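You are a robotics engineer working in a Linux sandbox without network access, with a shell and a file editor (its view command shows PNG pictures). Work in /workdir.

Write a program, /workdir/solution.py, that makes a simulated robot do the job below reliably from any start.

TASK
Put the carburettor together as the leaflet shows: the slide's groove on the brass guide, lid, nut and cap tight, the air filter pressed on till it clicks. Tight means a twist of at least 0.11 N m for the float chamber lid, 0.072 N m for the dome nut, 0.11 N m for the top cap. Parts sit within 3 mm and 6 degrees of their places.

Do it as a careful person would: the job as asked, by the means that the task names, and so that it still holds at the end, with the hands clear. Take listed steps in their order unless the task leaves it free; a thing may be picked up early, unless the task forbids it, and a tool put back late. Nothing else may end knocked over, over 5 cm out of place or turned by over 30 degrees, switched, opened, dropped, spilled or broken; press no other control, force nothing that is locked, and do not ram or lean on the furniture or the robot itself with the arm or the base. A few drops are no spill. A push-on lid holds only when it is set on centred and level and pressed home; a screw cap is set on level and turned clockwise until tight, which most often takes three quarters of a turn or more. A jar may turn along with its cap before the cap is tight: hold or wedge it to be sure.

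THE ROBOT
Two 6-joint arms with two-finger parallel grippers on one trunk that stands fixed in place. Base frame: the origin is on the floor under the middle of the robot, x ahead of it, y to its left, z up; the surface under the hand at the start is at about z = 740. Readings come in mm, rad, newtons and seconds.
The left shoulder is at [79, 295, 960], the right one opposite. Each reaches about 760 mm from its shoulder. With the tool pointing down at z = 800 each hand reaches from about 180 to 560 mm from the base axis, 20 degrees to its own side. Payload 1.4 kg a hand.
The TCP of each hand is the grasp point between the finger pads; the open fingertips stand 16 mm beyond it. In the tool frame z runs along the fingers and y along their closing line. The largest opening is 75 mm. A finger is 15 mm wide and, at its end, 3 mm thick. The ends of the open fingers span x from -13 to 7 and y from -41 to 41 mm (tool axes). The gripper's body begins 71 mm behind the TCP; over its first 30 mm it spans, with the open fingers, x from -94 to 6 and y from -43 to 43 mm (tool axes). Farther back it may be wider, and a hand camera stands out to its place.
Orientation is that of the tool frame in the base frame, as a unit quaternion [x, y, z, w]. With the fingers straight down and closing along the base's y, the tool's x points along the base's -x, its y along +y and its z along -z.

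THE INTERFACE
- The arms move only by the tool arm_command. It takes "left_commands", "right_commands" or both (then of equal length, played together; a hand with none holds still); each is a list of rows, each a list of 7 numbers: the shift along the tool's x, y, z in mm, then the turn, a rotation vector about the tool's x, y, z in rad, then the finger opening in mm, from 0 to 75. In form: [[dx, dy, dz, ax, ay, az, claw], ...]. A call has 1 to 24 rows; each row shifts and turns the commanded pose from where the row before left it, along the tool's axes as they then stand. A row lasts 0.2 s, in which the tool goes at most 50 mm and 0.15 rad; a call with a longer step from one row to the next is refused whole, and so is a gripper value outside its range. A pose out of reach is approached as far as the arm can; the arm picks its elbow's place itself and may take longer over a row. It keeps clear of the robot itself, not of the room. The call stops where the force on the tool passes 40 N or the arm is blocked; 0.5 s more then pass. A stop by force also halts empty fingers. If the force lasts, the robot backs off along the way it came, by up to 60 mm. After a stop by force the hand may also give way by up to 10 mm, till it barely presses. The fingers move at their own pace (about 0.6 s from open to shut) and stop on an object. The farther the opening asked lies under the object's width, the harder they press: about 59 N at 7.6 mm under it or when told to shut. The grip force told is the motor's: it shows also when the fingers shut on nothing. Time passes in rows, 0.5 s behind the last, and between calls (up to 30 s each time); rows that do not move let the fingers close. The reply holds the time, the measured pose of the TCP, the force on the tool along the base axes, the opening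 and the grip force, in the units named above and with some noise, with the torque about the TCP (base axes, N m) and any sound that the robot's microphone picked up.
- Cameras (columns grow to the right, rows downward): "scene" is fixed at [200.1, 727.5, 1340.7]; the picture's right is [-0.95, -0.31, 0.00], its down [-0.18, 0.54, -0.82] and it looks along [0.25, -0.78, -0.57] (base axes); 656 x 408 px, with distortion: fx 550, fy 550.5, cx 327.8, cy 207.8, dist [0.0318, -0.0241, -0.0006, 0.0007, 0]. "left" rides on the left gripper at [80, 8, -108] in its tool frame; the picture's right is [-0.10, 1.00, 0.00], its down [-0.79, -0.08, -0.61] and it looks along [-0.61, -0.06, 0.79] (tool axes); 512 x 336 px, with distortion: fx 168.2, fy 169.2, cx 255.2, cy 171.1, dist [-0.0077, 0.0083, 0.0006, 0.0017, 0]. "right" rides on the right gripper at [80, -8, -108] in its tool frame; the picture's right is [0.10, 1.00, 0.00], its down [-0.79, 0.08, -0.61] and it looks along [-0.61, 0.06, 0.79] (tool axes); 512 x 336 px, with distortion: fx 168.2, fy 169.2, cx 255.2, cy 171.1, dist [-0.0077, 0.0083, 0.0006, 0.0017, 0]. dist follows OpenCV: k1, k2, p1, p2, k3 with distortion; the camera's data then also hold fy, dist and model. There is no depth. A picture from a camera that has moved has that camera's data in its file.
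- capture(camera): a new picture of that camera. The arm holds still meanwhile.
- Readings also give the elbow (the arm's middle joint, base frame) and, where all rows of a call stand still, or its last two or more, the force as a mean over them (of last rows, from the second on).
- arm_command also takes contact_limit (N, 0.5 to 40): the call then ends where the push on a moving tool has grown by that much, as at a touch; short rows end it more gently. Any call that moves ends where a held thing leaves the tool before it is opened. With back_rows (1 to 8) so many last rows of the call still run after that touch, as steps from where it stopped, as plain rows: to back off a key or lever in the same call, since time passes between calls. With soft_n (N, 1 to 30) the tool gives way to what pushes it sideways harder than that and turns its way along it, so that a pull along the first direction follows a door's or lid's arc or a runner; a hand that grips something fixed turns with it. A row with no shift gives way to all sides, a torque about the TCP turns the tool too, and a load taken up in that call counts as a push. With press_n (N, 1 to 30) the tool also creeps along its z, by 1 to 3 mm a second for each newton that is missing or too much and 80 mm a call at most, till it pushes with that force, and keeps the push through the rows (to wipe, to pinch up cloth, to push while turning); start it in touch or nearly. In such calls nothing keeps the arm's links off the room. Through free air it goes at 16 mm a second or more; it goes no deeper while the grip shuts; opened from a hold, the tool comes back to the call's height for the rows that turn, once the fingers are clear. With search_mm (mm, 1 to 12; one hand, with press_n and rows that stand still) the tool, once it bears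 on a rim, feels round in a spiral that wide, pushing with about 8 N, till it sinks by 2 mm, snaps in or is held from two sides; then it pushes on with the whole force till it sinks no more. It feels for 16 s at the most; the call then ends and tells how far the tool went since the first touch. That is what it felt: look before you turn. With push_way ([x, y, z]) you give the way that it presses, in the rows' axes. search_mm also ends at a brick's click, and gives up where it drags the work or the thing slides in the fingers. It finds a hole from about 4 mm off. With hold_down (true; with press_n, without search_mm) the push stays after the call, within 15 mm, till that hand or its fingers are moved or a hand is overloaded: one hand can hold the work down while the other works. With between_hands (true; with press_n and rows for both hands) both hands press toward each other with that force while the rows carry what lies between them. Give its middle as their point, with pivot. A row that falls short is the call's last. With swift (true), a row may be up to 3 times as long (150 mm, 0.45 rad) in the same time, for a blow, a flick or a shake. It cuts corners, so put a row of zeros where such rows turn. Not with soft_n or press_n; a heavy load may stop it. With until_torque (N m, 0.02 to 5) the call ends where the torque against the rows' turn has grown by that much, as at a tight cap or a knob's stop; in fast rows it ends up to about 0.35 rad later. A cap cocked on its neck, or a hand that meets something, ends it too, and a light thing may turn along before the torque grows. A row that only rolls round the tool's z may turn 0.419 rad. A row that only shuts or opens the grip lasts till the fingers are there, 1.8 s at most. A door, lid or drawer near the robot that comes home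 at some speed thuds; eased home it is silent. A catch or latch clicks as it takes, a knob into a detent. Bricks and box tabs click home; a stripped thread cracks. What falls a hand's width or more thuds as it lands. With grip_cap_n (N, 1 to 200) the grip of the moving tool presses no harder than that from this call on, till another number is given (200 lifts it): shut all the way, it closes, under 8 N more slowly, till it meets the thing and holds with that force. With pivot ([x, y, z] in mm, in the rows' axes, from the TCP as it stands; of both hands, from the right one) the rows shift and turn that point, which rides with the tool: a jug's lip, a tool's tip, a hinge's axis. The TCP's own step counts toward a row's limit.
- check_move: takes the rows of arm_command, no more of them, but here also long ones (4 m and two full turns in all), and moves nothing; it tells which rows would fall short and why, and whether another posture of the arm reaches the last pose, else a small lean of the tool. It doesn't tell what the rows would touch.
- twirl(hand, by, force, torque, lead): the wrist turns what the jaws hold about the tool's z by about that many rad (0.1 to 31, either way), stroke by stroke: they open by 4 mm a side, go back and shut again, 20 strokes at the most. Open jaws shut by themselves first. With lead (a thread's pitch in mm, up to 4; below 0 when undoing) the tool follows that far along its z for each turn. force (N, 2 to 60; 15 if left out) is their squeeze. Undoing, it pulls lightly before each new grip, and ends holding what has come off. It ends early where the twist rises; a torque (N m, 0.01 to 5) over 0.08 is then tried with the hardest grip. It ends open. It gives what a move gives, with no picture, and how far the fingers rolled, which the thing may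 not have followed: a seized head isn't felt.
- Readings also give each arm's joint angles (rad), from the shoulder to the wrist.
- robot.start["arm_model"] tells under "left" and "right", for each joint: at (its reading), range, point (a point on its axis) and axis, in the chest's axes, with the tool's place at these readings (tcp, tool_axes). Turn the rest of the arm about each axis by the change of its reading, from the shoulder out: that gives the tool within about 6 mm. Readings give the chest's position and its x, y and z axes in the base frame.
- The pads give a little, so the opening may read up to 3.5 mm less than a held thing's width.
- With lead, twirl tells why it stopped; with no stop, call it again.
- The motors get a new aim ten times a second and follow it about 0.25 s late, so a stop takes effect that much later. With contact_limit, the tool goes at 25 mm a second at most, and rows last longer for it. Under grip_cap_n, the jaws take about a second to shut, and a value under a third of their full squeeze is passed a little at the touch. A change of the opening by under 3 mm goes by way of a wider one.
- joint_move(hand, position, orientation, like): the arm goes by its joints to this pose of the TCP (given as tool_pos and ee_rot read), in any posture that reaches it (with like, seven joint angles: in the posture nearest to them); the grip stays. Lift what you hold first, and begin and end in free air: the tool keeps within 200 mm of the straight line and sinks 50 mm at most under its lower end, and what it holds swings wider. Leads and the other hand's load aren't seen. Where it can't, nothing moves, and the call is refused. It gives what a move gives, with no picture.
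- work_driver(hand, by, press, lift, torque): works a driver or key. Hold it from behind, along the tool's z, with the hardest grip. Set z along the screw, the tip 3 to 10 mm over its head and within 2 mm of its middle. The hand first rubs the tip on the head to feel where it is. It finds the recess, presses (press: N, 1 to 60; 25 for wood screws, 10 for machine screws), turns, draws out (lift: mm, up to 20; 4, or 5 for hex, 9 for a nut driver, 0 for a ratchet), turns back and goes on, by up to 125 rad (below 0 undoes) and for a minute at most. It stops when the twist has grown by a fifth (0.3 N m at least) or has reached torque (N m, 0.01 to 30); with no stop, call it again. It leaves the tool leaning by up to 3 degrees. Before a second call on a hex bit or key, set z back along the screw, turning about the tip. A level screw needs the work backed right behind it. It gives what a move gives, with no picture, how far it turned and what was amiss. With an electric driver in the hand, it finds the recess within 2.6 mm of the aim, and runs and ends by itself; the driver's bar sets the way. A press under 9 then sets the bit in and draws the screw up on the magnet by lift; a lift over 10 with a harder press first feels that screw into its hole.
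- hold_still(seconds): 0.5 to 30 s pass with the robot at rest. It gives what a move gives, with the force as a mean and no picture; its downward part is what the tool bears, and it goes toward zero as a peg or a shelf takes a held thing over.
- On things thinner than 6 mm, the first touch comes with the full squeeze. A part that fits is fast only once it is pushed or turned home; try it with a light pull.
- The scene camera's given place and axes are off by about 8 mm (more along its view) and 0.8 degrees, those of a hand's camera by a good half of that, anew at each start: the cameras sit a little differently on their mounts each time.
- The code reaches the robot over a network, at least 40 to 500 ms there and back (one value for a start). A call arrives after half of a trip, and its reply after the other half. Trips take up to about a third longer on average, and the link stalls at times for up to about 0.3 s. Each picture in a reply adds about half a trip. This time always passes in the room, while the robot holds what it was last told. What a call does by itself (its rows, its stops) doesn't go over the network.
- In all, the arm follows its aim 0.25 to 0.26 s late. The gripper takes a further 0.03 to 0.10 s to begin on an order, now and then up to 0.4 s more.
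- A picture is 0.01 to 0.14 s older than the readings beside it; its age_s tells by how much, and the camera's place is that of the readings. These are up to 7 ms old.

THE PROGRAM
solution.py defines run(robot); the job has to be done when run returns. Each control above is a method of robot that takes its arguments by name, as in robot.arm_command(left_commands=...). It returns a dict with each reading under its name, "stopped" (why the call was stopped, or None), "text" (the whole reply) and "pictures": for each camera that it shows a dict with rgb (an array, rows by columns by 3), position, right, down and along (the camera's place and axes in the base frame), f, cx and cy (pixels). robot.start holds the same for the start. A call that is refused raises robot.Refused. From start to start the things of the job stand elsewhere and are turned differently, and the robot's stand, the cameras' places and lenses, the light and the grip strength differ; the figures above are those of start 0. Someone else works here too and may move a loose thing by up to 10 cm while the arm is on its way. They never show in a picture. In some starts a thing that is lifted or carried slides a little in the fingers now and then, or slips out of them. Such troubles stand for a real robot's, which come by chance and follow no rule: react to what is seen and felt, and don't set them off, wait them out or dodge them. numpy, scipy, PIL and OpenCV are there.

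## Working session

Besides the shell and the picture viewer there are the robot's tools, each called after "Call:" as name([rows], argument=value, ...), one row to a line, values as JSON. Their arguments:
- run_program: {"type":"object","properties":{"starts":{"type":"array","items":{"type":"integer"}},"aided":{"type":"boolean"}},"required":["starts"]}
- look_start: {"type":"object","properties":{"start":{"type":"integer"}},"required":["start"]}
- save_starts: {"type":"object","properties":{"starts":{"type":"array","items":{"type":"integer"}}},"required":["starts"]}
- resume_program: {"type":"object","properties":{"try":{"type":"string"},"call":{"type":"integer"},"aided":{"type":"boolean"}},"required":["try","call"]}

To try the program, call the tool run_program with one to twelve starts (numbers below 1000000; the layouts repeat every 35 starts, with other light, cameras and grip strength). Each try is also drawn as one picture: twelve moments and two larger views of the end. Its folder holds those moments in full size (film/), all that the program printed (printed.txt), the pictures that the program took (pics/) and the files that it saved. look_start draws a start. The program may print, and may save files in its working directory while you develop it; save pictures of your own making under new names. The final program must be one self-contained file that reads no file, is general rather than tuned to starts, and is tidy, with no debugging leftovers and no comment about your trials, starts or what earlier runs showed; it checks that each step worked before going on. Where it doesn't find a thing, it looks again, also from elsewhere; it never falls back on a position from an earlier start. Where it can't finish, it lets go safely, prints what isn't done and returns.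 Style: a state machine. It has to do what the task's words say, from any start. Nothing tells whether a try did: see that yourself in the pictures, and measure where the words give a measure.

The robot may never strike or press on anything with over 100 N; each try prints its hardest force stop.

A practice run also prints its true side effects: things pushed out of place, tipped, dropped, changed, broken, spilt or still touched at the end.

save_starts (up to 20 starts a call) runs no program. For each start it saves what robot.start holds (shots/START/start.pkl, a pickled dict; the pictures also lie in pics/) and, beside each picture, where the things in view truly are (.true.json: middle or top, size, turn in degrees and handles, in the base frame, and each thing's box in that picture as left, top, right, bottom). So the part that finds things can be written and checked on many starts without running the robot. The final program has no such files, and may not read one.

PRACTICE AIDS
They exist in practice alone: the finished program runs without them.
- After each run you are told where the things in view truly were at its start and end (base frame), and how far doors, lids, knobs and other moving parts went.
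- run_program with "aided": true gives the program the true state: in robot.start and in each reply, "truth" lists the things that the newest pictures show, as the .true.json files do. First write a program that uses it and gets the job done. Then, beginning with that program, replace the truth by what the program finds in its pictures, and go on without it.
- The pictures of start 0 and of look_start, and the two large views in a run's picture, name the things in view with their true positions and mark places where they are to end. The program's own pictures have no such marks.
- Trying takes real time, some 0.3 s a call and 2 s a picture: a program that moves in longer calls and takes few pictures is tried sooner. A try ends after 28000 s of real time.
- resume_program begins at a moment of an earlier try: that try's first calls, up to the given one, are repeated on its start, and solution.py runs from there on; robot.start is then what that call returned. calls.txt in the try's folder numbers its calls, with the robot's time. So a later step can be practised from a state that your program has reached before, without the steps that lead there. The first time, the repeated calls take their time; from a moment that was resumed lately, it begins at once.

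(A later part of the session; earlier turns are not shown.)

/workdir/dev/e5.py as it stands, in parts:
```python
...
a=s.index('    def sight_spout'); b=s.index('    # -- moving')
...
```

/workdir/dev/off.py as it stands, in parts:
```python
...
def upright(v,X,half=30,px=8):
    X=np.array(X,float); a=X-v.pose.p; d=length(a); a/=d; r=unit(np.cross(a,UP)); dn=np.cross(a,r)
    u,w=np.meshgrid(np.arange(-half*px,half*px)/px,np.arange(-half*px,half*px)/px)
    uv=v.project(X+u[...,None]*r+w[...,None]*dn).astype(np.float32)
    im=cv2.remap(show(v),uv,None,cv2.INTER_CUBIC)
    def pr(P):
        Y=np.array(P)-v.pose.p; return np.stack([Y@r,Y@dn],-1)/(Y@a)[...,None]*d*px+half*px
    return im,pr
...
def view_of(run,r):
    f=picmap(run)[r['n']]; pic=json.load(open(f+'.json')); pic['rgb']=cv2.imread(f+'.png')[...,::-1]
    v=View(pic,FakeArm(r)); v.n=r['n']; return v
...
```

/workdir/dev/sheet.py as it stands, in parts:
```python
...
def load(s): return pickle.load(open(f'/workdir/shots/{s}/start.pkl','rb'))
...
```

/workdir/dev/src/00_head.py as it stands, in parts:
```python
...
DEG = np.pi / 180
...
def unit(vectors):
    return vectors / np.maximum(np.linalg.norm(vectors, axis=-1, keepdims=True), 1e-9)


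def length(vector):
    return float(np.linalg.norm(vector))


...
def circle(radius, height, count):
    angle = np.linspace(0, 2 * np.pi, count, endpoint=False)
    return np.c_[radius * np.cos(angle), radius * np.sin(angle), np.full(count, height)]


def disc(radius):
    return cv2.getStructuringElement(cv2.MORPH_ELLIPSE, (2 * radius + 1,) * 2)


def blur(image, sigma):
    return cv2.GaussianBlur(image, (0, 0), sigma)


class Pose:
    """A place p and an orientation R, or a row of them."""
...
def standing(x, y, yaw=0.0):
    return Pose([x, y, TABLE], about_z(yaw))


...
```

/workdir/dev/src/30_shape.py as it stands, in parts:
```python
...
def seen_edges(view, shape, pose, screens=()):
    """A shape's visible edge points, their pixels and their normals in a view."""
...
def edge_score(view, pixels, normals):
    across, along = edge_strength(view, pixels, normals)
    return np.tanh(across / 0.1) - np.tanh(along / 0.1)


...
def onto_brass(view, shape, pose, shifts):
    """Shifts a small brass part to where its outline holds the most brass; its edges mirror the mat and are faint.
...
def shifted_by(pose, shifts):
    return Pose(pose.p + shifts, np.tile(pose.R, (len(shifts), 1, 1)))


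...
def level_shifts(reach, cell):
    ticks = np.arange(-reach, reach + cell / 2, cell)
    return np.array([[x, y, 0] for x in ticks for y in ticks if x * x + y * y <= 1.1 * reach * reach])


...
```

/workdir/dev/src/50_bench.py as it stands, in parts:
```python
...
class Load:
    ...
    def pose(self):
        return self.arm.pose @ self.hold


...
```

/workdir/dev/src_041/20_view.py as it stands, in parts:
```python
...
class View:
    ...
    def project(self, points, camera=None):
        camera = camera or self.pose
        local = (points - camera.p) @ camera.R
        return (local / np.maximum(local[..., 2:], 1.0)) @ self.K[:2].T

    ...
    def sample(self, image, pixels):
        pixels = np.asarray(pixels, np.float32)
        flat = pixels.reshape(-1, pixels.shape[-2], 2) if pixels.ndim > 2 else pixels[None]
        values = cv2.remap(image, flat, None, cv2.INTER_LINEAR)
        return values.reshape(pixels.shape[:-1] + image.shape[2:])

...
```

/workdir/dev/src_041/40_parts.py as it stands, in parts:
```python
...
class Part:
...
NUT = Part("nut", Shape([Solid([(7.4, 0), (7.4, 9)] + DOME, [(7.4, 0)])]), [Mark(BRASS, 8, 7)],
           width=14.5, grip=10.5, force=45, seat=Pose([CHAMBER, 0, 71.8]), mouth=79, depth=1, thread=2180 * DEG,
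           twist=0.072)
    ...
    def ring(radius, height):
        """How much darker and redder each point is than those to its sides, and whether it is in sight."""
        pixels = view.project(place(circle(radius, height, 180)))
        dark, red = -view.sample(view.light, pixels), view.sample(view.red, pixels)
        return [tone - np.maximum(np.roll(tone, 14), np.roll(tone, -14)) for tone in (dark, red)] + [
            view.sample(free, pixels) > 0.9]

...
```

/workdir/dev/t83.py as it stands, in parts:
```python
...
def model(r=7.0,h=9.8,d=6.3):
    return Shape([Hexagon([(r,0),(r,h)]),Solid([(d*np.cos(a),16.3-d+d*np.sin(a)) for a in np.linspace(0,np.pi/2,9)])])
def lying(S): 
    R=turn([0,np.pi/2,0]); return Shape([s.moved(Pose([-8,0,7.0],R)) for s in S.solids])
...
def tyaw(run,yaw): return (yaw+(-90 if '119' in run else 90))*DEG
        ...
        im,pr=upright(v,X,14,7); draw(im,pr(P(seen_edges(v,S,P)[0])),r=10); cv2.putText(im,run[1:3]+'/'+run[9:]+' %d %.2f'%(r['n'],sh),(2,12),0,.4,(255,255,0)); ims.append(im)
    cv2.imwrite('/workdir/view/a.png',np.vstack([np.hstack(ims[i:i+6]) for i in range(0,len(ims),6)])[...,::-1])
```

```bash
cd /workdir/dev; sed -n 360,690p src/70_job.py
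```

```text
        while self.depth < 0.3 and beyond < 10:
            arm.edge(self.at_mouth().raised(-beyond), bench.load.hold.p, [SHOULDER])
            note('   edged', beyond, self.body.inverse()(bench.load.pose.p) - part.at_height(part.mouth).p) #dev
            beyond += max(2, -self.depth)
        note('   entered', self.body.inverse()(bench.load.pose.p) - part.at_height(part.mouth).p) #dev
        if self.depth > -2 and self.aside < ASIDE:
            arm.lower(part.depth - self.depth + 2 * bool(part.thread))
            if part is SLIDE and self.depth < part.depth - 3 and (self.depth > 1.5 or self.entries > 1):
                self.feel_for_guide()
            bench.look(arm)
        note('   inserted', self.body.inverse()(bench.load.pose.p) - part.at_height(part.mouth).p, versus(part, bench.load.pose)) #dev
        if self.depth < part.depth - 3 or part.thread and self.aside > ASIDE:
            arm.glide(arm.pose.raised(max(self.depth + 6, 3)), 3, free=False)
            return State.AIM
        self.searched = False
        if part.thread:
            self.stroke, self.thread = Planner(bench, part).stroke(arm), Thread()
            bench.put_on(part, part.at_height(part.mouth - part.depth))
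            bench.load = None
            return State.SCREW
        self.let_go(part.width + STROKE_SPARE)
        bench.put_on(part, part.seat)
        return State.CHECK

    def feel_for_guide(self):
        """Twists the slide to and fro in the bore till its groove takes the guide."""
        arm = self.bench.load.arm
        for twist in (10, -20, 30, -40):
            arm.relax()
            arm.follow(arm.arc(self.bench.load.pose.p, twist * DEG), free=False)
            arm.lower(SLIDE.depth - self.depth)
            note('   twist', twist, 'depth %.1f' % self.depth) #dev
            if self.depth > SLIDE.depth - 3:
                return
        if self.entries > 2:
            self.bench.groove[:] = 0
            raise Trouble("the slide's groove does not take the guide")

    # -- screwing

    @property
    def nearly_tight(self):
        return self.thread.snug or self.thread.turned > self.step.thread - LAST_STROKE - 15 * DEG

    @property
    def undoing(self):
        return self.thread.undo_to is not None

    @property
    def spout_due(self):
        """Whether the union must be set straight now, before the nut locks it."""
        near = self.thread.snug or self.thread.turned > NUT.thread - SPOUT_PAUSE - 15 * DEG
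        return self.step is NUT and NUT in self.bench.fitted and near and not self.thread.spout_right

    def free_union(self):
        """Has the nut turned back by a stroke."""
        self.thread = Thread(NUT.thread, undo_to=NUT.thread - 20 * DEG)

    def stroke_start(self):
        ahead = Pose(R=about_z(-self.stroke.span * self.undoing))
        return self.body @ self.bench.fitted[self.step] @ ahead @ self.stroke.grasp

    def reach(self):
        arm, part = self.stroke.arm, self.step
        view = self.go_to(arm, self.stroke_start().raised(self.stroke.hover), part.width + STROKE_SPARE)
        if self.bench.sight(view, BODY):
            return State.CHOOSE
        arm.glide(self.stroke_start().raised(4))
        self.bench.sight(self.bench.look(arm), BODY)
        return State.REGRIP

    def regrip(self):
        arm, part, start = self.stroke.arm, self.step, self.stroke_start()
        if np.isinf(arm.effort(start)):
            self.bench.rise(arm)
            return State.CHOOSE
        usual = -1 if self.undoing else 1
        back = wrap(start.yaw - arm.pose.yaw - usual) + usual
        if abs(back) > ALONG:
            shares = np.linspace(1, 0, int(abs(back) / 0.11) + 2)[1:]
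            swing = turned_by(start, -back * shares, self.body(part.seat.p)).raised(3 * np.sin(np.pi * shares) ** 0.5)
            arm.follow([arm.solve(pose) for pose in swing[arm.room(arm.postures(swing)) > 0.01]])
        self.take_hold(arm, start, part, TIGHT_GRIP if self.nearly_tight else part.force)
        return State.LOOSEN if self.undoing else State.SCREW

    def twist(self, angle, press):
        """Turns the gripped part while pressing on it and lets go; returns how far the body has followed."""
        bench, arm, part = self.bench, self.stroke.arm, self.step
        centre, before, force = self.body(part.seat.p), arm.pose.yaw, -UP * press
        inward = np.clip(CHAMBER / 2 - part.seat.p[0], -15, 15) * (press > RUN_PRESS)
        bearing = self.body(part.seat.p + [inward, 0, 0])
        path = [arm.q] + arm.arc(centre, angle)
        arm.push(path, [force * min(row / 3, 1) for row in range(1, len(path) + 1)], bearing)
        angle = wrap(arm.pose.yaw - before)
        lag = (arm.aim - arm.q - arm.strain(arm.q, force, bearing)) * 1000; op = arm.opening; zz = arm.pose.p[2] - 756; tz = arm.reading('ft_torque')[2] #dev
        arm.relax()
        arm.grip(part.width + STROKE_SPARE)
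        view = bench.look(arm)
        along = bench.sight_turned(view, centre, angle)
        self.thread.turned -= angle - along
        left = max(1 - self.thread.turned / part.thread, 0)
        bench.put_on(part, part.seat.raised(left * (part.mouth - part.depth - part.seat.p[2])))
        note('   stroke %.0f along %.0f turned %.0f proud %.1f share %.2f op %.1f tip %.1f lag %.0f' % (angle / DEG, along / DEG, self.thread.turned / DEG, *bench.sight_fitted(view, part, bench.fitted[part]), op, zz, lag[5]), tz, truly(part)) #dev
        return abs(along)

    def screw(self):
        part, thread, last = self.step, self.thread, self.nearly_tight
        left = part.thread - thread.turned
        pause = SPOUT_PAUSE if part is NUT and not thread.spout_right else LAST_STROKE
        angle = np.clip(left, 0, LAST_STROKE + 15 * DEG) + OVERRUN if last else left - pause
        angle = min(max(angle, OVERRUN), self.stroke.span)
        thread.snug = self.twist(-angle, part.press if last else RUN_PRESS) > ALONG
        if thread.snug and last:
            return State.CHECK
        if thread.turned > part.thread + 4 * np.pi:
            thread.turned, thread.undo_to = part.thread, -LAST_STROKE
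            raise Trouble(f"the {part.name} does not get tight")
        if thread.snug or self.spout_due or thread.turned < part.thread - left + angle / 2:
            self.bench.rise(self.stroke.arm)
            return State.CHOOSE
        return State.REGRIP

    def loosen(self):
        part, thread, before = self.step, self.thread, self.thread.turned
        self.twist(min(self.stroke.span, LAST_STROKE + OVERRUN), LOOSE_PRESS)
        if thread.undo_to < thread.turned < before - ALONG:
            return State.REGRIP
        self.bench.rise(self.stroke.arm)
        self.thread, self.undone = Thread(thread.turned), self.undone + 1
        if thread.turned < 0:
            self.fit_anew(part.at_height(part.mouth - part.depth))
        return State.CHOOSE

    def spout_error(self):
        """By how much the union is turned off its seat, as most of the views have it."""
        angles = []
        for view in self.views_of(UNION):
            angle = self.bench.sight_spout(view)
            note('   spout', angle and '%.1f' % (angle / DEG), truly(UNION), truly(BODY)) #dev
            angles += [] if angle is None else [angle]
            agreeing = max(([b for b in angles if abs(b - a) < 4 * DEG] for a in angles), key=len, default=[])
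            if len(agreeing) == 3:
                break
        if not agreeing or 2 * len(agreeing) <= len(angles):
            raise Trouble("the union's spout is not clearly in sight")
        self.bench.put_on(UNION, UNION.seat @ Pose(R=about_z(np.mean(agreeing))))
        return np.mean(agreeing)

    def straighten(self):
        bench, thread = self.bench, self.thread
        station = Planner(bench, UNION).regrasp()
        if not station:
            self.errand = Planner(bench, BODY).body_errand(UNION)
            if not self.errand:
                raise Trouble("no hand reaches the union")
            return State.FETCH
        arm, known = station.arm, bench.fitted[UNION].yaw
        self.swing_to(arm, station.pose.raised(station.hover), UNION.width + STROKE_SPARE)
        grasp = (self.body @ bench.fitted[UNION]).inverse() @ station.pose
        angle = self.spout_error() - SPOUT_LEAD
        thread.spout_right = abs(angle) < (3.5 if thread.snug else 1.6 + 0.5 * thread.nudges) * DEG
        if thread.spout_right or abs(wrap(angle - known)) > 25 * DEG:
            return State.CHOOSE
        thread.nudges += 1
        if thread.nudges > (1 if thread.snug else 4):
            self.free_union()
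            return State.CHOOSE
        grasp = UNION.seat @ Pose(R=about_z(known)) @ grasp
        bench.travel(arm, self.body @ grasp.raised(station.hover))
        arm.glide(self.body @ grasp.raised(5))
        bench.sight(bench.look(arm), BODY)
        self.take_hold(arm, self.body @ grasp, UNION, UNION.force)
        centre, angle = self.body(UNION.seat.p), -np.clip(angle, -40 * DEG, 40 * DEG)
        arm.follow(arm.arc(centre, angle + np.sign(angle) * PAD_GIVE), free=False)
        arm.relax()
        arm.grip(UNION.width + STROKE_SPARE)
        bench.rise(arm)
        along = bench.sight_turned(bench.look(arm), centre, angle)
        note('   nudged %.1f along %.1f' % (angle / DEG, along / DEG)) #dev
        bench.put_on(UNION, bench.fitted[UNION] @ Pose(R=about_z(angle - along)))
        if along / angle > 0.5 and abs(along) > 3 * DEG:
            self.free_union()
        return State.CHOOSE

    # -- the filter

    def push_pose(self, gap, height=0.0):
        return (self.body @ FILTER.seat @ self.bench.load.hold.inverse().raised(gap)).raised(height)

    def brace(self):
        bench, pusher = self.bench, self.bench.load.arm
        holder, bench.link.clicked = bench.other(pusher), False
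        view = self.go_to(pusher, self.push_pose(PUSH_GAP, 40))
        if self.has_slid(view):
            return State.SET_DOWN
        if bench.sight(view, BODY):
            return State.BRACE if np.isfinite(Planner(bench, FILTER).push_cost(pusher, self.body)) else State.SET_DOWN
        bench.travel(holder, self.body @ BRACE @ Pose([0, 0, -BRACE_RUN]), BRACE_OPENING)
        pusher.glide(self.push_pose(PUSH_GAP, 2))
        for back in (20, 3):
            if bench.sight(bench.look(holder), BODY):
                raise Trouble("the body has been moved")
            holder.glide(self.body @ BRACE @ Pose([0, 0, -back]))
        self.take_hold(holder, self.body @ BRACE, BODY, BODY.force)
        return State.PUSH_ON

    def push_on(self):
        bench, load = self.bench, self.bench.load
        pusher, holder = load.arm, bench.other(load.arm)
        for height in PUSH_HEIGHTS:
            bench.sight(bench.look(pusher), BODY)
            pusher.glide(self.push_pose(12, height), 4)
            for _ in range(3):
                bench.sight(bench.look(pusher), BODY)
                note('   aim', (self.body @ FILTER.seat).inverse()(load.pose.p), versus(FILTER, load.pose)) #dev
                if pusher.trim(self.push_pose(12, height), FOR_PUSHING, load.hold.p, tries=0):
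                    break
                pusher.trim(self.push_pose(12, height), FOR_PUSHING, load.hold.p, tries=5)
            pusher.edge(self.push_pose(0, height), load.hold.p, [joint for joint in range(6) if joint != SHOULDER])
            note('   touch', (self.body @ FILTER.seat).inverse()(load.pose.p)) #dev
            self.press_home(pusher, holder)
            if bench.link.clicked:
                return State.RELEASE
            pusher.glide(self.push_pose(PUSH_GAP, height), 4, free=False)
        raise Trouble("the filter does not click")

    def release(self):
        bench, pusher = self.bench, self.bench.load.arm
        holder, self.searched = bench.other(pusher), False
        bench.put_on(FILTER, FILTER.seat)
        self.let_go(66)
        pusher.glide(pusher.pose @ Pose([0, 0, -50]))
        holder.grip(BRACE_OPENING)
        holder.glide(holder.pose @ Pose([0, 0, -BRACE_RUN]))
        self.arm = pusher
        return State.CHECK

    def press_home(self, pusher, holder):
        """Presses filter and body together, harder and harder till they click."""
        link, inward, point = self.bench.link, self.body.R[:, 1], self.body(FILTER.seat.p)
        postures = {pusher: (pusher.q, inward), holder: (holder.q, -inward)}
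        for most in PUSHES:
            forces = np.linspace(most - 3, most, 5)
            stopped = play_together({arm: [q + arm.lead(q, 0) + arm.strain(q, way * force, point) for force in forces]
                                     for arm, (q, way) in postures.items()})
            note('   press', most, (self.body @ FILTER.seat).inverse()(self.bench.load.pose.p), pusher.reading('ft_force'), stopped) #dev
            if stopped or link.clicked:
                break
        play_together({arm: list(np.linspace(arm.aim, arm.q + arm.lead(arm.q, 0), 6)[1:]) for arm in postures})

    # -- checking, recovering and ending

    def fit_anew(self, pose):
        """Counts the part, which is at a pose on the body, among those that are still to be fetched."""
        self.bench.take_off(self.step)
        self.bench.places[self.step] = self.body @ pose

    def check(self):
        bench, part = self.bench, self.step
        pose = part.at_height(part.mouth - part.depth) if part in HIDDEN else bench.fitted[part]
        for view in self.views_of(part):
            proud, share = bench.sight_fitted(view, part, pose)
            note('   CHECKED', part.name, 'proud %.1f share %.2f' % (proud, share), truly(part), truly(BODY)) #dev
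            if share > SEEN or part in HIDDEN:
                break
        else:
            if not self.searched:
                return State.SURVEY
            print(f"the {part.name} is hard to see, but it is nowhere else on the bench")
        if part is FILTER and not bench.link.clicked:
            bench.take_off(FILTER)
            raise Trouble("the filter has come off again")
        askew = abs(self.spout_error()) if part is NUT else 0
        stuck = proud > max(4, pose.p[2] - part.seat.p[2] - 3) and share > CLEAR + 0.1 * (part in HIDDEN)
        if part.thread and self.thread.turned < part.thread - np.pi and proud > 2:
            self.thread.undo_to = -LAST_STROKE
        elif askew > 4.5 * DEG and self.undone < 2:
            self.free_union()
        elif part.depth and not part.thread and stuck:
            self.fit_anew(Pose(part.seat.p + proud * UP, pose.R))
        else:
            self.flaws += [f"the union's spout is {askew / DEG:.0f} degrees off"] * int(askew > 6 * DEG)
            self.done.append(part)
            self.tries = self.doubts = self.undone = bench.leeway = 0
            bench.shunned.clear()
        return State.CHOOSE

    def recover(self):
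        bench, load = self.bench, self.bench.load
        if load and load.part is FILTER and bench.link.clicked:
            return State.RELEASE
        if load and not load.arm.holds(bench.handle(load.part)[0]):
            print(f"the {load.part.name} has slipped out")
            load.arm.burden, bench.load = 0.0, None
            load = None
        for arm in bench.arms:
            arm.unbend()
        if load and not load.unsure:
            load.arm.glide(load.arm.pose.shifted(20 * load.pose.R[:, 2]), 4, free=False)
        for arm in bench.arms:
            if not load or arm is not load.arm:
                arm.relax()
                arm.grip(min(arm.opening + STROKE_SPARE, 75) if arm.claw == 0 else arm.claw)
            bench.rise(arm)
        if load:
            self.errand.spot, load.unsure = None, True
            return State.SET_DOWN
        return State.LOOK_IN if self.failed is State.REGRIP else State.CHOOSE

    def finish(self):
        bench = self.bench
        if bench.load:
            bench.load.arm.lower(bench.load.pose.p[2] - TABLE)
            self.let_go(75)
        for arm in bench.arms:
            if arm.claw == 0:
                arm.grip(min(arm.opening + STROKE_SPARE, 75))
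            bench.rise(arm)
        for arm in bench.arms:
            bench.park(arm)
        return State.END


def run(robot):
    Job(robot).run()
```

```bash
cd /workdir/dev; cat t73.py | head -40; python - <<'E'
import pickle
L=pickle.load(open('lying2.pkl','rb'))
print(len(L)); 
import collections
print(collections.Counter((r[0],round(r[2][0]),round(r[2][1]),round(r[3])) for r in L))
E
for d in /workdir/runs/04[02]_*; do grep -A12 "errand nut" $d/log.txt 2>/dev/null| grep "grip miss" | head -2 | sed 's/.*opening//' | tr '\n' ' '; done; echo; grep -n "errand\|opening\|TROUBLE" /workdir/runs/043*/log.txt | tail -40 | cut -c1-150
```

```text
from off import *
import copy
D=pickle.load(open('nutviews.pkl','rb'))
def brassy(v,lo=0.27,hi=0.62,k=2):
    w=copy.copy(v); s=np.log(blur(v.rgb,0.6)+3); y=np.clip(s[...,1]-s[...,2],lo,hi)
    if k: y=cv2.morphologyEx(y,cv2.MORPH_CLOSE,disc(k))
    y=blur(y,0.5)*1.3
    w.slopes=[np.dstack([cv2.Scharr(y,-1,*way)/32]*1+[0*y]*2) for way in ((1,0),(0,1))]; return w
def offset(r,X):
    E=[];W=[]
    for n,p in r['places'].items():
        if n in('filter','lid','cap','slide','spring','body') and n in r['truth'] and r['truth'][n]['tilt']<3:
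            t=r['truth'][n]; c=Pose(*p)({'body':[-21,4,0]}.get(n,[0,0,0]))
            e=c[:2]-t['centre'][:2]
            if length(e)<15: E.append(e); W.append(1/(length(c[:2]-X[:2])**2+50**2))
    return np.average(E,0,W) if E else None
if __name__=='__main__':
  out=[]
  for kind,run,r in D:
    if kind!='stand' or 'nut' not in r['places']: continue
    v=view_of(run,r); B=bench_of(r,v); P=B.places[NUT]; o=offset(r,P.p)
    if o is None: continue
    T=np.array(r['truth']['nut']['centre'][:2])+o
    if length(T-P.p[:2])>8: continue
    a=unit((P.p-v.pose.p)[:2]); M=np.array([a,[-a[1],a[0]]]); row=[]
    for w in (v,brassy(v,k=0),brassy(v,k=2),brassy(v,k=3)):
        Q,sh=settle([w],NUT,NUT.shape,P,4,B.screens(but=NUT)); row.append([*(M@(Q.p[:2]-T)),sh])
    out.append(row)
    if abs(row[0][0])>2.2 or abs(row[2][0])>2.2: print(run,r['n'],np.array(row).ravel())
  out=np.array(out); print(len(out)); print('mean',out.mean(0).ravel()); print('std',out.std(0).ravel()); print('p5 share',np.percentile(out[...,2],[1,5,25],0))
50
Counter({('043_start222', 300, 182, -80): 12, ('037_start13', 352, 62, -168): 9, ('043_start222', 300, 182, -79): 9, ('042_start119', 272, -24, 163): 8, ('042_start119', 363, -101, 91): 5, ('037_start13', 354, 61, -168): 2, ('037_start13', 354, 62, -168): 1, ('037_start13', 353, 62, -168): 1, ('042_start119', 271, -24, 164): 1, ('043_start222', 301, 183, -79): 1, ('043_start222', 301, 180, -70): 1})
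 15.0  13.3  15.0  13.2  14.5  13.2  14.9  13.3  13.3  13.0  13.3  13.2  13.0  15.0  13.3  13.1  14.8  13.0  12.9  13.2  14.0  14.6  14.8  13.2  13.2  13.2  13.1  15.1  15.1  13.2  14.9 
7: 613  1051 TROUBLE LOOK_IN the nut is not on the body
27: 653  1156    errand filter left lean 0 (array([340.,   0.]), 0)
31: 660  1180    grip miss [ 0.3  0.2 -0.7] opening 47.5
38: 675  1203    errand toppled nut left lean 20 None
44: 678  1210    errand toppled nut left lean 0 (array([320., 160.]), 180)
48: 680  1218    errand toppled nut left lean 20 None
54: 683  1229    errand nut left lean 0 None
60: 691  1247    grip miss [ 0.4 -0.1 -0.2] opening 17.5
61: 691  1247 TROUBLE FETCH the fingers shut to 18 mm on the nut
64: 696  1253    errand nut left lean 0 None
70: 706  1268    grip miss [ 0.2  0.2 -0.1] opening 18.2
71: 706  1268 TROUBLE FETCH the fingers shut to 18 mm on the nut
91: 746  1375    errand toppled nut left lean 20 None
97: 749  1391    errand toppled nut left lean 0 (array([320., 160.]), 180)
101: 751  1400    errand toppled nut left lean 0 (array([320., 160.]), 180)
108: 756  1411    errand toppled nut left lean 20 None
114: 758  1416    errand toppled nut left lean 0 (array([320., 160.]), 180)
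118: 760  1425    errand toppled nut left lean 20 None
124: 763  1436    errand toppled nut left lean 0 (array([320., 160.]), 180)
131: 769  1453    errand toppled nut left lean 20 None
137: 772  1460    errand nut left lean 0 None
143: 782  1477    grip miss [-0.4  0.7 -1.6] opening 15.1
186: 837  1565    grip miss [-0.7 -0.2 -1.1] opening 18.3
187: 837  1565 TROUBLE REGRIP the fingers shut to 18 mm on the nut
```

```bash
cd /workdir/dev; cat > t84.py <<'E'
from t83 import *
import time
SL=lying(model(7,9.4,6.1)); SS=model(7,9.4,6.1)
def hyp(v,X):
    out=[]
    brass = cv2.morphologyEx(np.clip((v.yellow - 0.38) / 0.2, 0, 1), cv2.MORPH_CLOSE, disc(3))
    c=onto_brass(v,NUT.shape,standing(*X[:2],0),level_shifts(8,.5))[0]
    for S,yaws in ((SL,np.arange(0,360,10)),(SS,np.arange(0,60,10))):
        for y in yaws:
            P=standing(*c.p[:2],y*DEG); o=shifted_by(P,level_shifts(2.4,.6))
            pts,pix,nor=seen_edges(v,S,P)
            e=edge_score(v,v.project(o(pts)),nor)
            # outline contrast
            sk=S.skin if S is not None else None
            allp=np.vstack([pts,S.skin]); px=v.project(P(pts)); h=ConvexHull(px); ring=px[h.vertices]; ring=np.linspace(ring,np.roll(ring,-1,0),40,endpoint=False).transpose(1,0,2).reshape(-1,2)
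            d=np.r_[0,np.cumsum(np.linalg.norm(np.diff(ring,axis=0),axis=1))]; ring=np.stack([np.interp(np.linspace(0,d[-1],40,endpoint=False),d,ring[:,k]) for k in (0,1)],1)
            n=unit(ring-ring.mean(0)); sh=(v.project(o([[0,0,7]]))-v.project(P([[0,0,7]])))
            con=(v.sample(brass,ring-1.0*n+sh)-v.sample(brass,ring+1.0*n+sh)).mean(1)
            out.append((e.sum(1)/max(len(pts),1),e.sum(1)/60,con))
    return np.array(out)
if __name__=='__main__':
    R=[]; t=time.time()
    for run,r,X,yaw in L:
        v=view_of(run,r); R.append(('L',run,r['n'],round(X[0]),tyaw(run,yaw),length(v.pose.p-X),hyp(v,X)))
    k=0
    for kind,run,r in D:
        if kind!='stand' or 'nut' not in r['places']: continue
        k+=1
        if k%2: continue
        v=view_of(run,r); P=Pose(*r['places']['nut'])
        if r['truth']['nut']['tilt']>5 or length(P.p[:2]-r['truth']['nut']['centre'][:2])>15: continue
        R.append(('S',run,r['n'],round(P.p[0]),0,length(v.pose.p-P.p),hyp(v,P.p)))
        if time.time()-t>200: break
    pickle.dump(R,open('hyp.pkl','wb')); print(len(R),time.time()-t)
E
python t84.py 2>&1 | tail -3
cat > t85.py <<'E'
import pickle,numpy as np,collections
R=pickle.load(open('hyp.pkl','rb'))
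for w in ((1,0,0),(0,1,0),(0,0,1),(1,0,.5),(1,0,1),(0,1,1),(0,1,.5),(1,0,2)):
    err=[];ml=[];ms=[]; acc=collections.defaultdict(lambda:0)
    for k,run,n,x,yaw,d,H in R:
        s=(H*np.array(w)[None,:,None]).sum(1).max(1); m=s[:36].max()-s[36:].max()
        if k=='L':
            err.append(abs((s[:36].argmax()*10-np.degrees(yaw)+180)%360-180)); ml.append(m); acc[(run,round(x,-1),round(np.degrees(yaw),-1))]+=s
        else: ms.append(m)
    err=np.array(err)
    print(w,'yaw<20 %.2f >150 %.2f'%((err<20).mean(),(err>150).mean()),'lying margin',np.percentile(ml,[5,25,50]).round(2),'standing',np.percentile(ms,[50,75,95,99]).round(2),[(int((s[:36].argmax()*10-k[2]+180)%360-180),round(s[:36].max()-s[36:].max(),1)) for k,s in acc.items()])
E
python t85.py
```

```text
    flat = pixels.reshape(-1, pixels.shape[-2], 2) if pixels.ndim > 2 else pixels[None]
           ~~~~~~~~~~~~~~^^^^^^^^^^^^^^^^^^^^^^^^^
ValueError: cannot reshape array of size 0 into shape (0,2)Traceback (most recent call last):
  File "/workdir/dev/t85.py", line 2, in <module>
    R=pickle.load(open('hyp.pkl','rb'))
                  ~~~~^^^^^^^^^^^^^^^^
FileNotFoundError: [Errno 2] No such file or directory: 'hyp.pkl'
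```

```bash
cd /workdir/dev; python - <<'E'
s=open('t84.py').read()
s=s.replace("v=view_of(run,r); R.append(('L',run,r['n'],round(X[0]),tyaw(run,yaw),length(v.pose.p-X),hyp(v,X)))","v=view_of(run,r)\n        try: R.append(('L',run,r['n'],round(X[0]),tyaw(run,yaw),length(v.pose.p-X),hyp(v,X)))\n        except Exception as e: print('x',end='')")
s=s.replace("        R.append(('S',run,r['n'],round(P.p[0]),0,length(v.pose.p-P.p),hyp(v,P.p)))","        try: R.append(('S',run,r['n'],round(P.p[0]),0,length(v.pose.p-P.p),hyp(v,P.p)))\n        except Exception as e: print('y',end='')").replace('>200','>100')
open('t84.py','w').write(s)
E
python t84.py 2>&1 | tail -3; python t85.py
```

```text
y145 21.56595516204834
(1, 0, 0) yaw<20 0.42 >150 0.10 lying margin [-0.07 -0.01  0.03] standing [-0.03 -0.    0.03  0.11] [(0, np.float64(0.9)), (0, np.float64(0.7)), (0, np.float64(0.4)), (-90, np.float64(-0.7)), (-10, np.float64(0.1))]
(0, 1, 0) yaw<20 0.40 >150 0.08 lying margin [0.01 0.09 0.17] standing [0.08 0.12 0.16 0.19] [(0, np.float64(2.3)), (0, np.float64(1.8)), (0, np.float64(1.1)), (-90, np.float64(1.6)), (-10, np.float64(0.2))]
(0, 0, 1) yaw<20 0.18 >150 0.04 lying margin [-0.19 -0.08  0.  ] standing [-0.03  0.01  0.07  0.1 ] [(10, np.float64(0.2)), (10, np.float64(-0.6)), (0, np.float64(-0.1)), (-90, np.float64(-2.1)), (100, np.float64(0.1))]
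(1, 0, 0.5) yaw<20 0.42 >150 0.10 lying margin [-0.12 -0.05  0.02] standing [-0.07 -0.04  0.02  0.11] [(0, np.float64(1.0)), (0, np.float64(0.7)), (0, np.float64(0.3)), (-90, np.float64(-1.6)), (-100, np.float64(0.1))]
(1, 0, 1) yaw<20 0.44 >150 0.06 lying margin [-0.2  -0.09 -0.01] standing [-0.09 -0.06  0.06  0.15] [(0, np.float64(1.0)), (10, np.float64(0.4)), (10, np.float64(0.1)), (-90, np.float64(-2.7)), (-100, np.float64(0.2))]
(0, 1, 1) yaw<20 0.46 >150 0.08 lying margin [-0.11  0.    0.1 ] standing [-0.02  0.04  0.14  0.18] [(0, np.float64(2.3)), (0, np.float64(1.6)), (0, np.float64(0.8)), (-90, np.float64(-0.5)), (-100, np.float64(0.2))]
(0, 1, 0.5) yaw<20 0.42 >150 0.08 lying margin [-0.05  0.04  0.11] standing [0.03 0.07 0.14 0.19] [(0, np.float64(2.3)), (0, np.float64(1.7)), (0, np.float64(1.0)), (-90, np.float64(0.6)), (-100, np.float64(0.1))]
(1, 0, 2) yaw<20 0.38 >150 0.08 lying margin [-0.4  -0.2  -0.02] standing [-0.14 -0.05  0.1   0.2 ] [(0, np.float64(1.2)), (10, np.float64(-0.2)), (0, np.float64(-0.1)), (-90, np.float64(-4.9)), (-100, np.float64(0.3))]
```

```bash
cd /workdir/dev; cat > t86.py <<'E'
from t84 import *
ims=[]
for run,r,X,yaw in [l for l in L if '043' in l[0]][:24]:
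    v=view_of(run,r); P=standing(*X[:2],tyaw(run,yaw)); P=onto_brass(v,SL,P,level_shifts(5,.5))[0]
    im,pr=upright(v,X,14,7); a=pr(P(np.array([[-8,0,7],[8,0,7.]]))).astype(int); cv2.circle(im,tuple(a[1]),3,(255,0,0),-1); cv2.circle(im,tuple(a[0]),3,(0,0,255),-1)
    cv2.putText(im,'%d d%.0f t%.0f'%(r['n'],length(v.pose.p-X),r['truth']['nut']['tilt']),(2,12),0,.4,(255,255,0)); ims.append(im)
while len(ims)%6: ims.append(0*ims[0])
cv2.imwrite('/workdir/view/a.png',np.vstack([np.hstack(ims[i:i+6]) for i in range(0,len(ims),6)])[...,::-1])
print(r['truth']['nut'])
E
python t86.py
```

```text
{'name': 'dome nut', 'centre': [296.0, 183.0, 747.0], 'size': [16.0, 14.0, 16.0], 'yaw': -70.0, 'tilt': 92, 'foot_top_z': [737.0, 758.0]}
```

View /workdir/view/a.png

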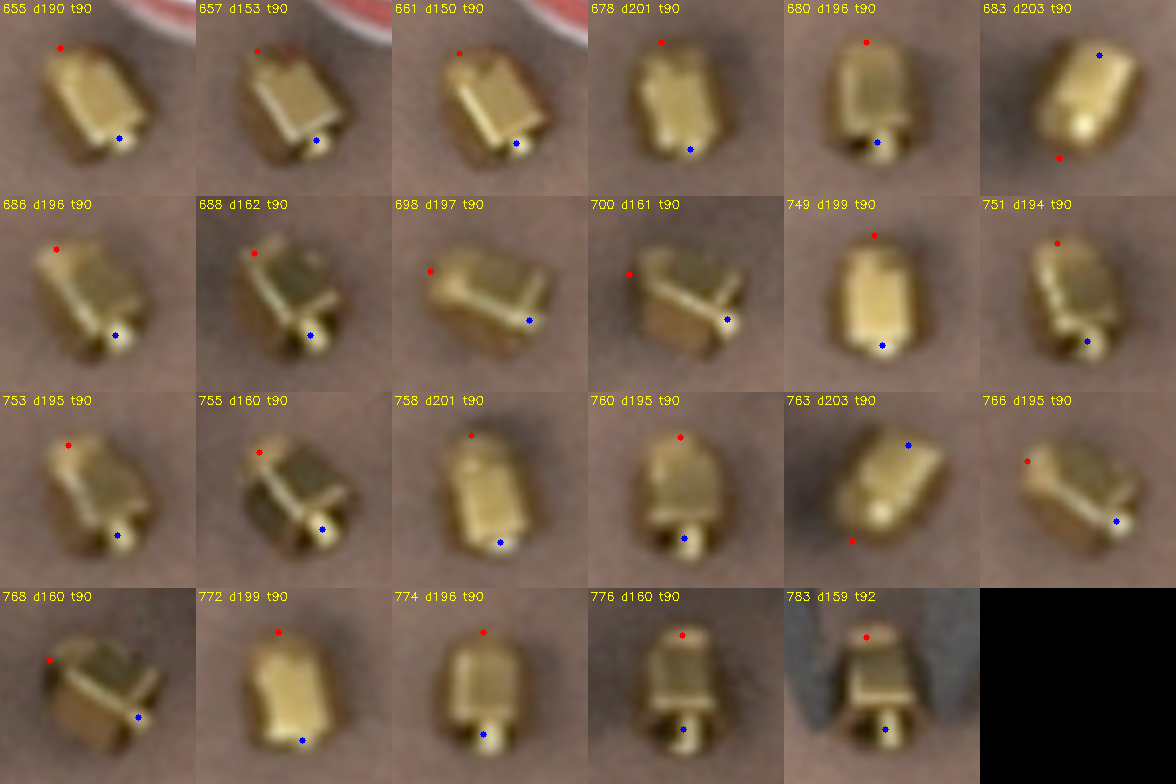

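```bash
cd /workdir/dev; cat > t87.py <<'E'
from t83 import *
import time,copy
def hyp(v,X,SL,SS):
    out=[]
    lo=np.log(blur(v.rgb,0.5)+3); y=lo[...,1]-lo[...,2]
    brass = cv2.morphologyEx(np.clip((y - 0.3) / 0.15, 0, 1), cv2.MORPH_CLOSE, disc(2))
    c=onto_brass(v,NUT.shape,standing(*X[:2],0),level_shifts(8,.5))[0]
    light=blur(v.light,0.3); rid=np.maximum(light-blur(light,1.5),0)
    for S,yaws in ((SL,np.arange(0,360,10)),(SS,np.arange(0,60,10))):
        for y in yaws:
            P=standing(*c.p[:2],y*DEG); o=shifted_by(P,level_shifts(3.6,.6))
            pts,pix,nor=seen_edges(v,S,P); q=v.project(o(pts))
            e=edge_score(v,q,nor)
            e2=np.max([edge_score(v,q+k*nor,nor) for k in (-.8,0,.8)],0)
            px=v.project(P(pts)); h=ConvexHull(px); ring=px[h.vertices]; ring=np.linspace(ring,np.roll(ring,-1,0),40,endpoint=False).transpose(1,0,2).reshape(-1,2)
            d=np.r_[0,np.cumsum(np.linalg.norm(np.diff(ring,axis=0),axis=1))]; ring=np.stack([np.interp(np.linspace(0,d[-1],40,endpoint=False),d,ring[:,k]) for k in (0,1)],1)
            n=unit(ring-ring.mean(0)); sh=(v.project(o([[0,0,7]]))-v.project(P([[0,0,7]])))
            con=(v.sample(brass,ring-1.0*n+sh)-v.sample(brass,ring+1.0*n+sh)).mean(1)
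            out.append((e.mean(1),e2.mean(1),con))
    return np.array(out)
if __name__=='__main__':
    R=[]; t=time.time(); SS=model(7,9.8,6.3); SL=lying(SS)
    for run,r,X,yaw in L:
        v=view_of(run,r)
        try: R.append(('L',run,r['n'],round(X[0]),tyaw(run,yaw),length(v.pose.p-X),hyp(v,X,SL,SS)))
        except Exception as e: print('x',end='')
    k=0
    for kind,run,r in D:
        if kind!='stand' or 'nut' not in r['places']: continue
        k+=1
        if k%2: continue
        v=view_of(run,r); P=Pose(*r['places']['nut'])
        if r['truth']['nut']['tilt']>5 or length(P.p[:2]-r['truth']['nut']['centre'][:2])>15: continue
        try: R.append(('S',run,r['n'],round(P.p[0]),0,length(v.pose.p-P.p),hyp(v,P.p,SL,SS)))
        except Exception as e: print('y',end='')
    pickle.dump(R,open('hyp.pkl','wb')); print(len(R),time.time()-t)
E
python t87.py; sed -i 's/round(s\[:36\].max()-s\[36:\].max(),1))/float(round(s[:36].max()-s[36:].max(),1)))/' t85.py; python t85.py
```

```text
y145 42.56122708320618
(1, 0, 0) yaw<20 0.48 >150 0.12 lying margin [-0.06 -0.01  0.04] standing [-0.02  0.01  0.05  0.08] [(0, 1.1), (0, 0.7), (0, 0.4), (-90, -0.4), (80, 0.1)]
(0, 1, 0) yaw<20 0.44 >150 0.12 lying margin [-0.05 -0.01  0.03] standing [-0.03 -0.01  0.03  0.07] [(0, 1.4), (0, 0.8), (0, 0.3), (-90, -0.6), (80, 0.1)]
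(0, 0, 1) yaw<20 0.64 >150 0.16 lying margin [-0.11 -0.04  0.01] standing [-0.12 -0.03  0.04  0.08] [(0, 0.8), (0, 0.0), (0, 0.2), (10, -0.4), (-100, -0.0)]
(1, 0, 0.5) yaw<20 0.48 >150 0.22 lying margin [-0.12 -0.03  0.03] standing [-0.08 -0.04  0.04  0.07] [(0, 1.5), (0, 0.9), (0, 0.4), (0, -1.3), (-180, 0.0)]
(1, 0, 1) yaw<20 0.52 >150 0.20 lying margin [-0.2  -0.05  0.02] standing [-0.14 -0.07  0.05  0.11] [(0, 1.8), (0, 1.1), (0, 0.5), (0, -1.6), (-100, -0.0)]
(0, 1, 1) yaw<20 0.56 >150 0.18 lying margin [-0.22 -0.05  0.01] standing [-0.17 -0.07  0.04  0.1 ] [(0, 2.0), (0, 1.0), (0, 0.5), (0, -1.5), (-100, -0.0)]
(0, 1, 0.5) yaw<20 0.54 >150 0.14 lying margin [-0.15 -0.04  0.03] standing [-0.1  -0.05  0.03  0.07] [(0, 1.7), (0, 0.9), (0, 0.4), (0, -1.4), (-100, -0.0)]
(1, 0, 2) yaw<20 0.60 >150 0.16 lying margin [-0.34 -0.11  0.01] standing [-0.27 -0.11  0.08  0.16] [(0, 2.6), (0, 1.1), (0, 0.8), (0, -2.0), (-100, -0.0)]
```

```bash
cd /workdir/dev; grep -n "def viewpoint" -A26 src/60_plan.py; grep -n "righted\|twin" src/60_plan.py; grep -n "def holds" -A5 src/10_arm.py; cat devtest.py | head -60
```

```text
301:    def viewpoint(self, used):
302-        """The station from which a hand's camera best faces the part's front, but not by a used heading."""
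303-        place = self.bench.places[self.part]
304-        tools = place @ grasps(self.part.shape.height + 25, 0) @ Pose([40, 0, 0])
305-        tools = tools.raised(np.maximum(self.relief.hover(tools(hand_skin(75))), 0))
306-        costs = np.array([self.rate(arm, tools, 75)[0] for arm in self.bench.arms]) + 2 * np.cos(YAWS)
307-        for station in used:
308-            costs[:, tools.R[:, :, 0] @ station.pose.R[:, 0] > 0.8] = np.inf
309-        arm, yaw = best = np.unravel_index(costs.argmin(), costs.shape)
310-        return Station(self.bench.arms[arm], tools[yaw], 0) if np.isfinite(costs[best]) else None
311-
312-    # -- with the part in a hand
313-
314-    def delivery(self, load, spot=None, any_turn=False):
315-        """The station that puts a held part on a spot or into the body, or None."""
316-        holds = turned_by(load.hold.inverse(), YAWS, np.zeros(3))
317-        if spot is None:
318-            place = self.bench.places[BODY] @ self.part.at_height(self.part.mouth - self.part.depth)
319-            costs, hovers = self.fittings(load.arm, self.bench.places[BODY], holds.raised(3))
320-        else:
321-            place = spot
322-            costs, hovers = self.standings(load.arm, spot, holds.raised(6))
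323-            if self.relief.gap(spot.raised(3)(self.bench.shape(self.part).skin), Relief.TIGHT) < 0:
324-                return None
325-        best = 0 if self.part.keyed and not any_turn else costs.argmin()
326-        return Station(load.arm, place @ holds[best], hovers[best]) if np.isfinite(costs[best]) else None
64:        self.yaw_costs = SPOUT_COSTS if part is UNION else LYING_COSTS if part.righted else 0
126:        if self.part.righted:
266:                step = self.part.twin if self.part.righted else self.part
274:        if self.part.righted or self.workable():
434:    def holds(self, width):
435-        return width - 4.5 < self.opening < width + 3
436-
437-
438-def play_together(plans):
439-    """Sends each arm its aims, in one call; returns why that was cut short, if it was."""

def _drive(job, state):
    while state not in (State.CHOOSE, State.END):
        entered(job, state)
        try: state = getattr(job, state.name.lower())()
        except Exception as t:
            note('TROUBLE', state.name, repr(t)); traceback.print_exc(file=_D.out) if not isinstance(t, Trouble) else 0
            job.troubles += 1
            if job.troubles > 8: raise
            state = State.RECOVER
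def topple_test(job):
    bench = job.bench; _drive(job, State.SURVEY); parts = [CAP, SPRING, SLIDE, NUT, FLOAT, FILTER, LID]
    for part in parts:
        if part not in bench.places: continue
        pl = Planner(bench, part); picks, hovers = pl.picks(); picks[:, [0, 1, 3]] = np.inf
        if np.isinf(picks.min()) or not pl.free_spots(): note('cannot topple', part.name); continue
        job.errand = pl.errand(picks, hovers, pl.free_spots()[0]); lean = np.unravel_index(picks.argmin(), picks.shape)[1]
        if part is SLIDE: part.keyed = False
        try:
            entered(job, State.FETCH); st = job.fetch()
        except Trouble as t: st = State.RECOVER
        SLIDE.keyed = True
        if st is State.SET_DOWN:
            L = bench.load; ax = L.hold.R.T @ [0, 1, 0]; R = turn(ax * (-72 if lean == 2 else 75) * DEG)
            L.hold = L.hold @ Pose(-(R @ [0, 0, 15]) * [1, 1, 0] + UP * (12 - (part.shape.skin @ R[2]).min()), R).inverse(); L.unsure = True
        _drive(job, st); note('DROPPED', truly(part), [p.name for p in bench.places if p.righted])
    for again in range(2):
        _drive(job, State.SURVEY)
        note('FOUND', [(p.name, P.p[:2].round(), round(P.yaw / DEG)) for p, P in bench.places.items() if p.righted], [p.name for p in parts if p not in bench.places and p.twin not in bench.places])
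        for part in parts:
            for _ in range(4):
                if part.twin not in bench.places: break
                try: job.errand = Planner(bench, part.twin).next_errand()
                except Trouble as t: note('NO ERRAND', t); break
                note('   errand', job.errand.part.name, job.errand.grasp.arm.side, 'lean %.0f' % (180 - np.arccos(job.errand.grasp.pose.R[2,2]) / DEG), job.errand.spot and job.errand.spot.p)
                _drive(job, State.FETCH); note('RIGHTED?', truly(part))
    job.finish()
_loosen = Job.loosen
def _lo(self):
    globals()['SPOUT_LEAD'] = 1 * DEG; return _loosen(self)
Job.loosen = _lo
_run = Job.run
def _r(self):
    mode = MODES.get(tuple(np.round(_D.robot.start['left_tool_pos'][:2], -0).tolist()) if not RESUME else 0)
    for k, m in MODES.items():
        if not RESUME and length(np.r_[_D.robot.start['left_tool_pos'], _D.robot.start['right_tool_pos']] - k) < 2: mode = m
    if mode: print('mode', mode)
    if mode == 'topple': return topple_test(self)
    if mode == 'loosen': globals()['SPOUT_LEAD'] = -8 * DEG
    return _run(self)
Job.run = _r
Bench.shunned = []; Job.failed = None
```

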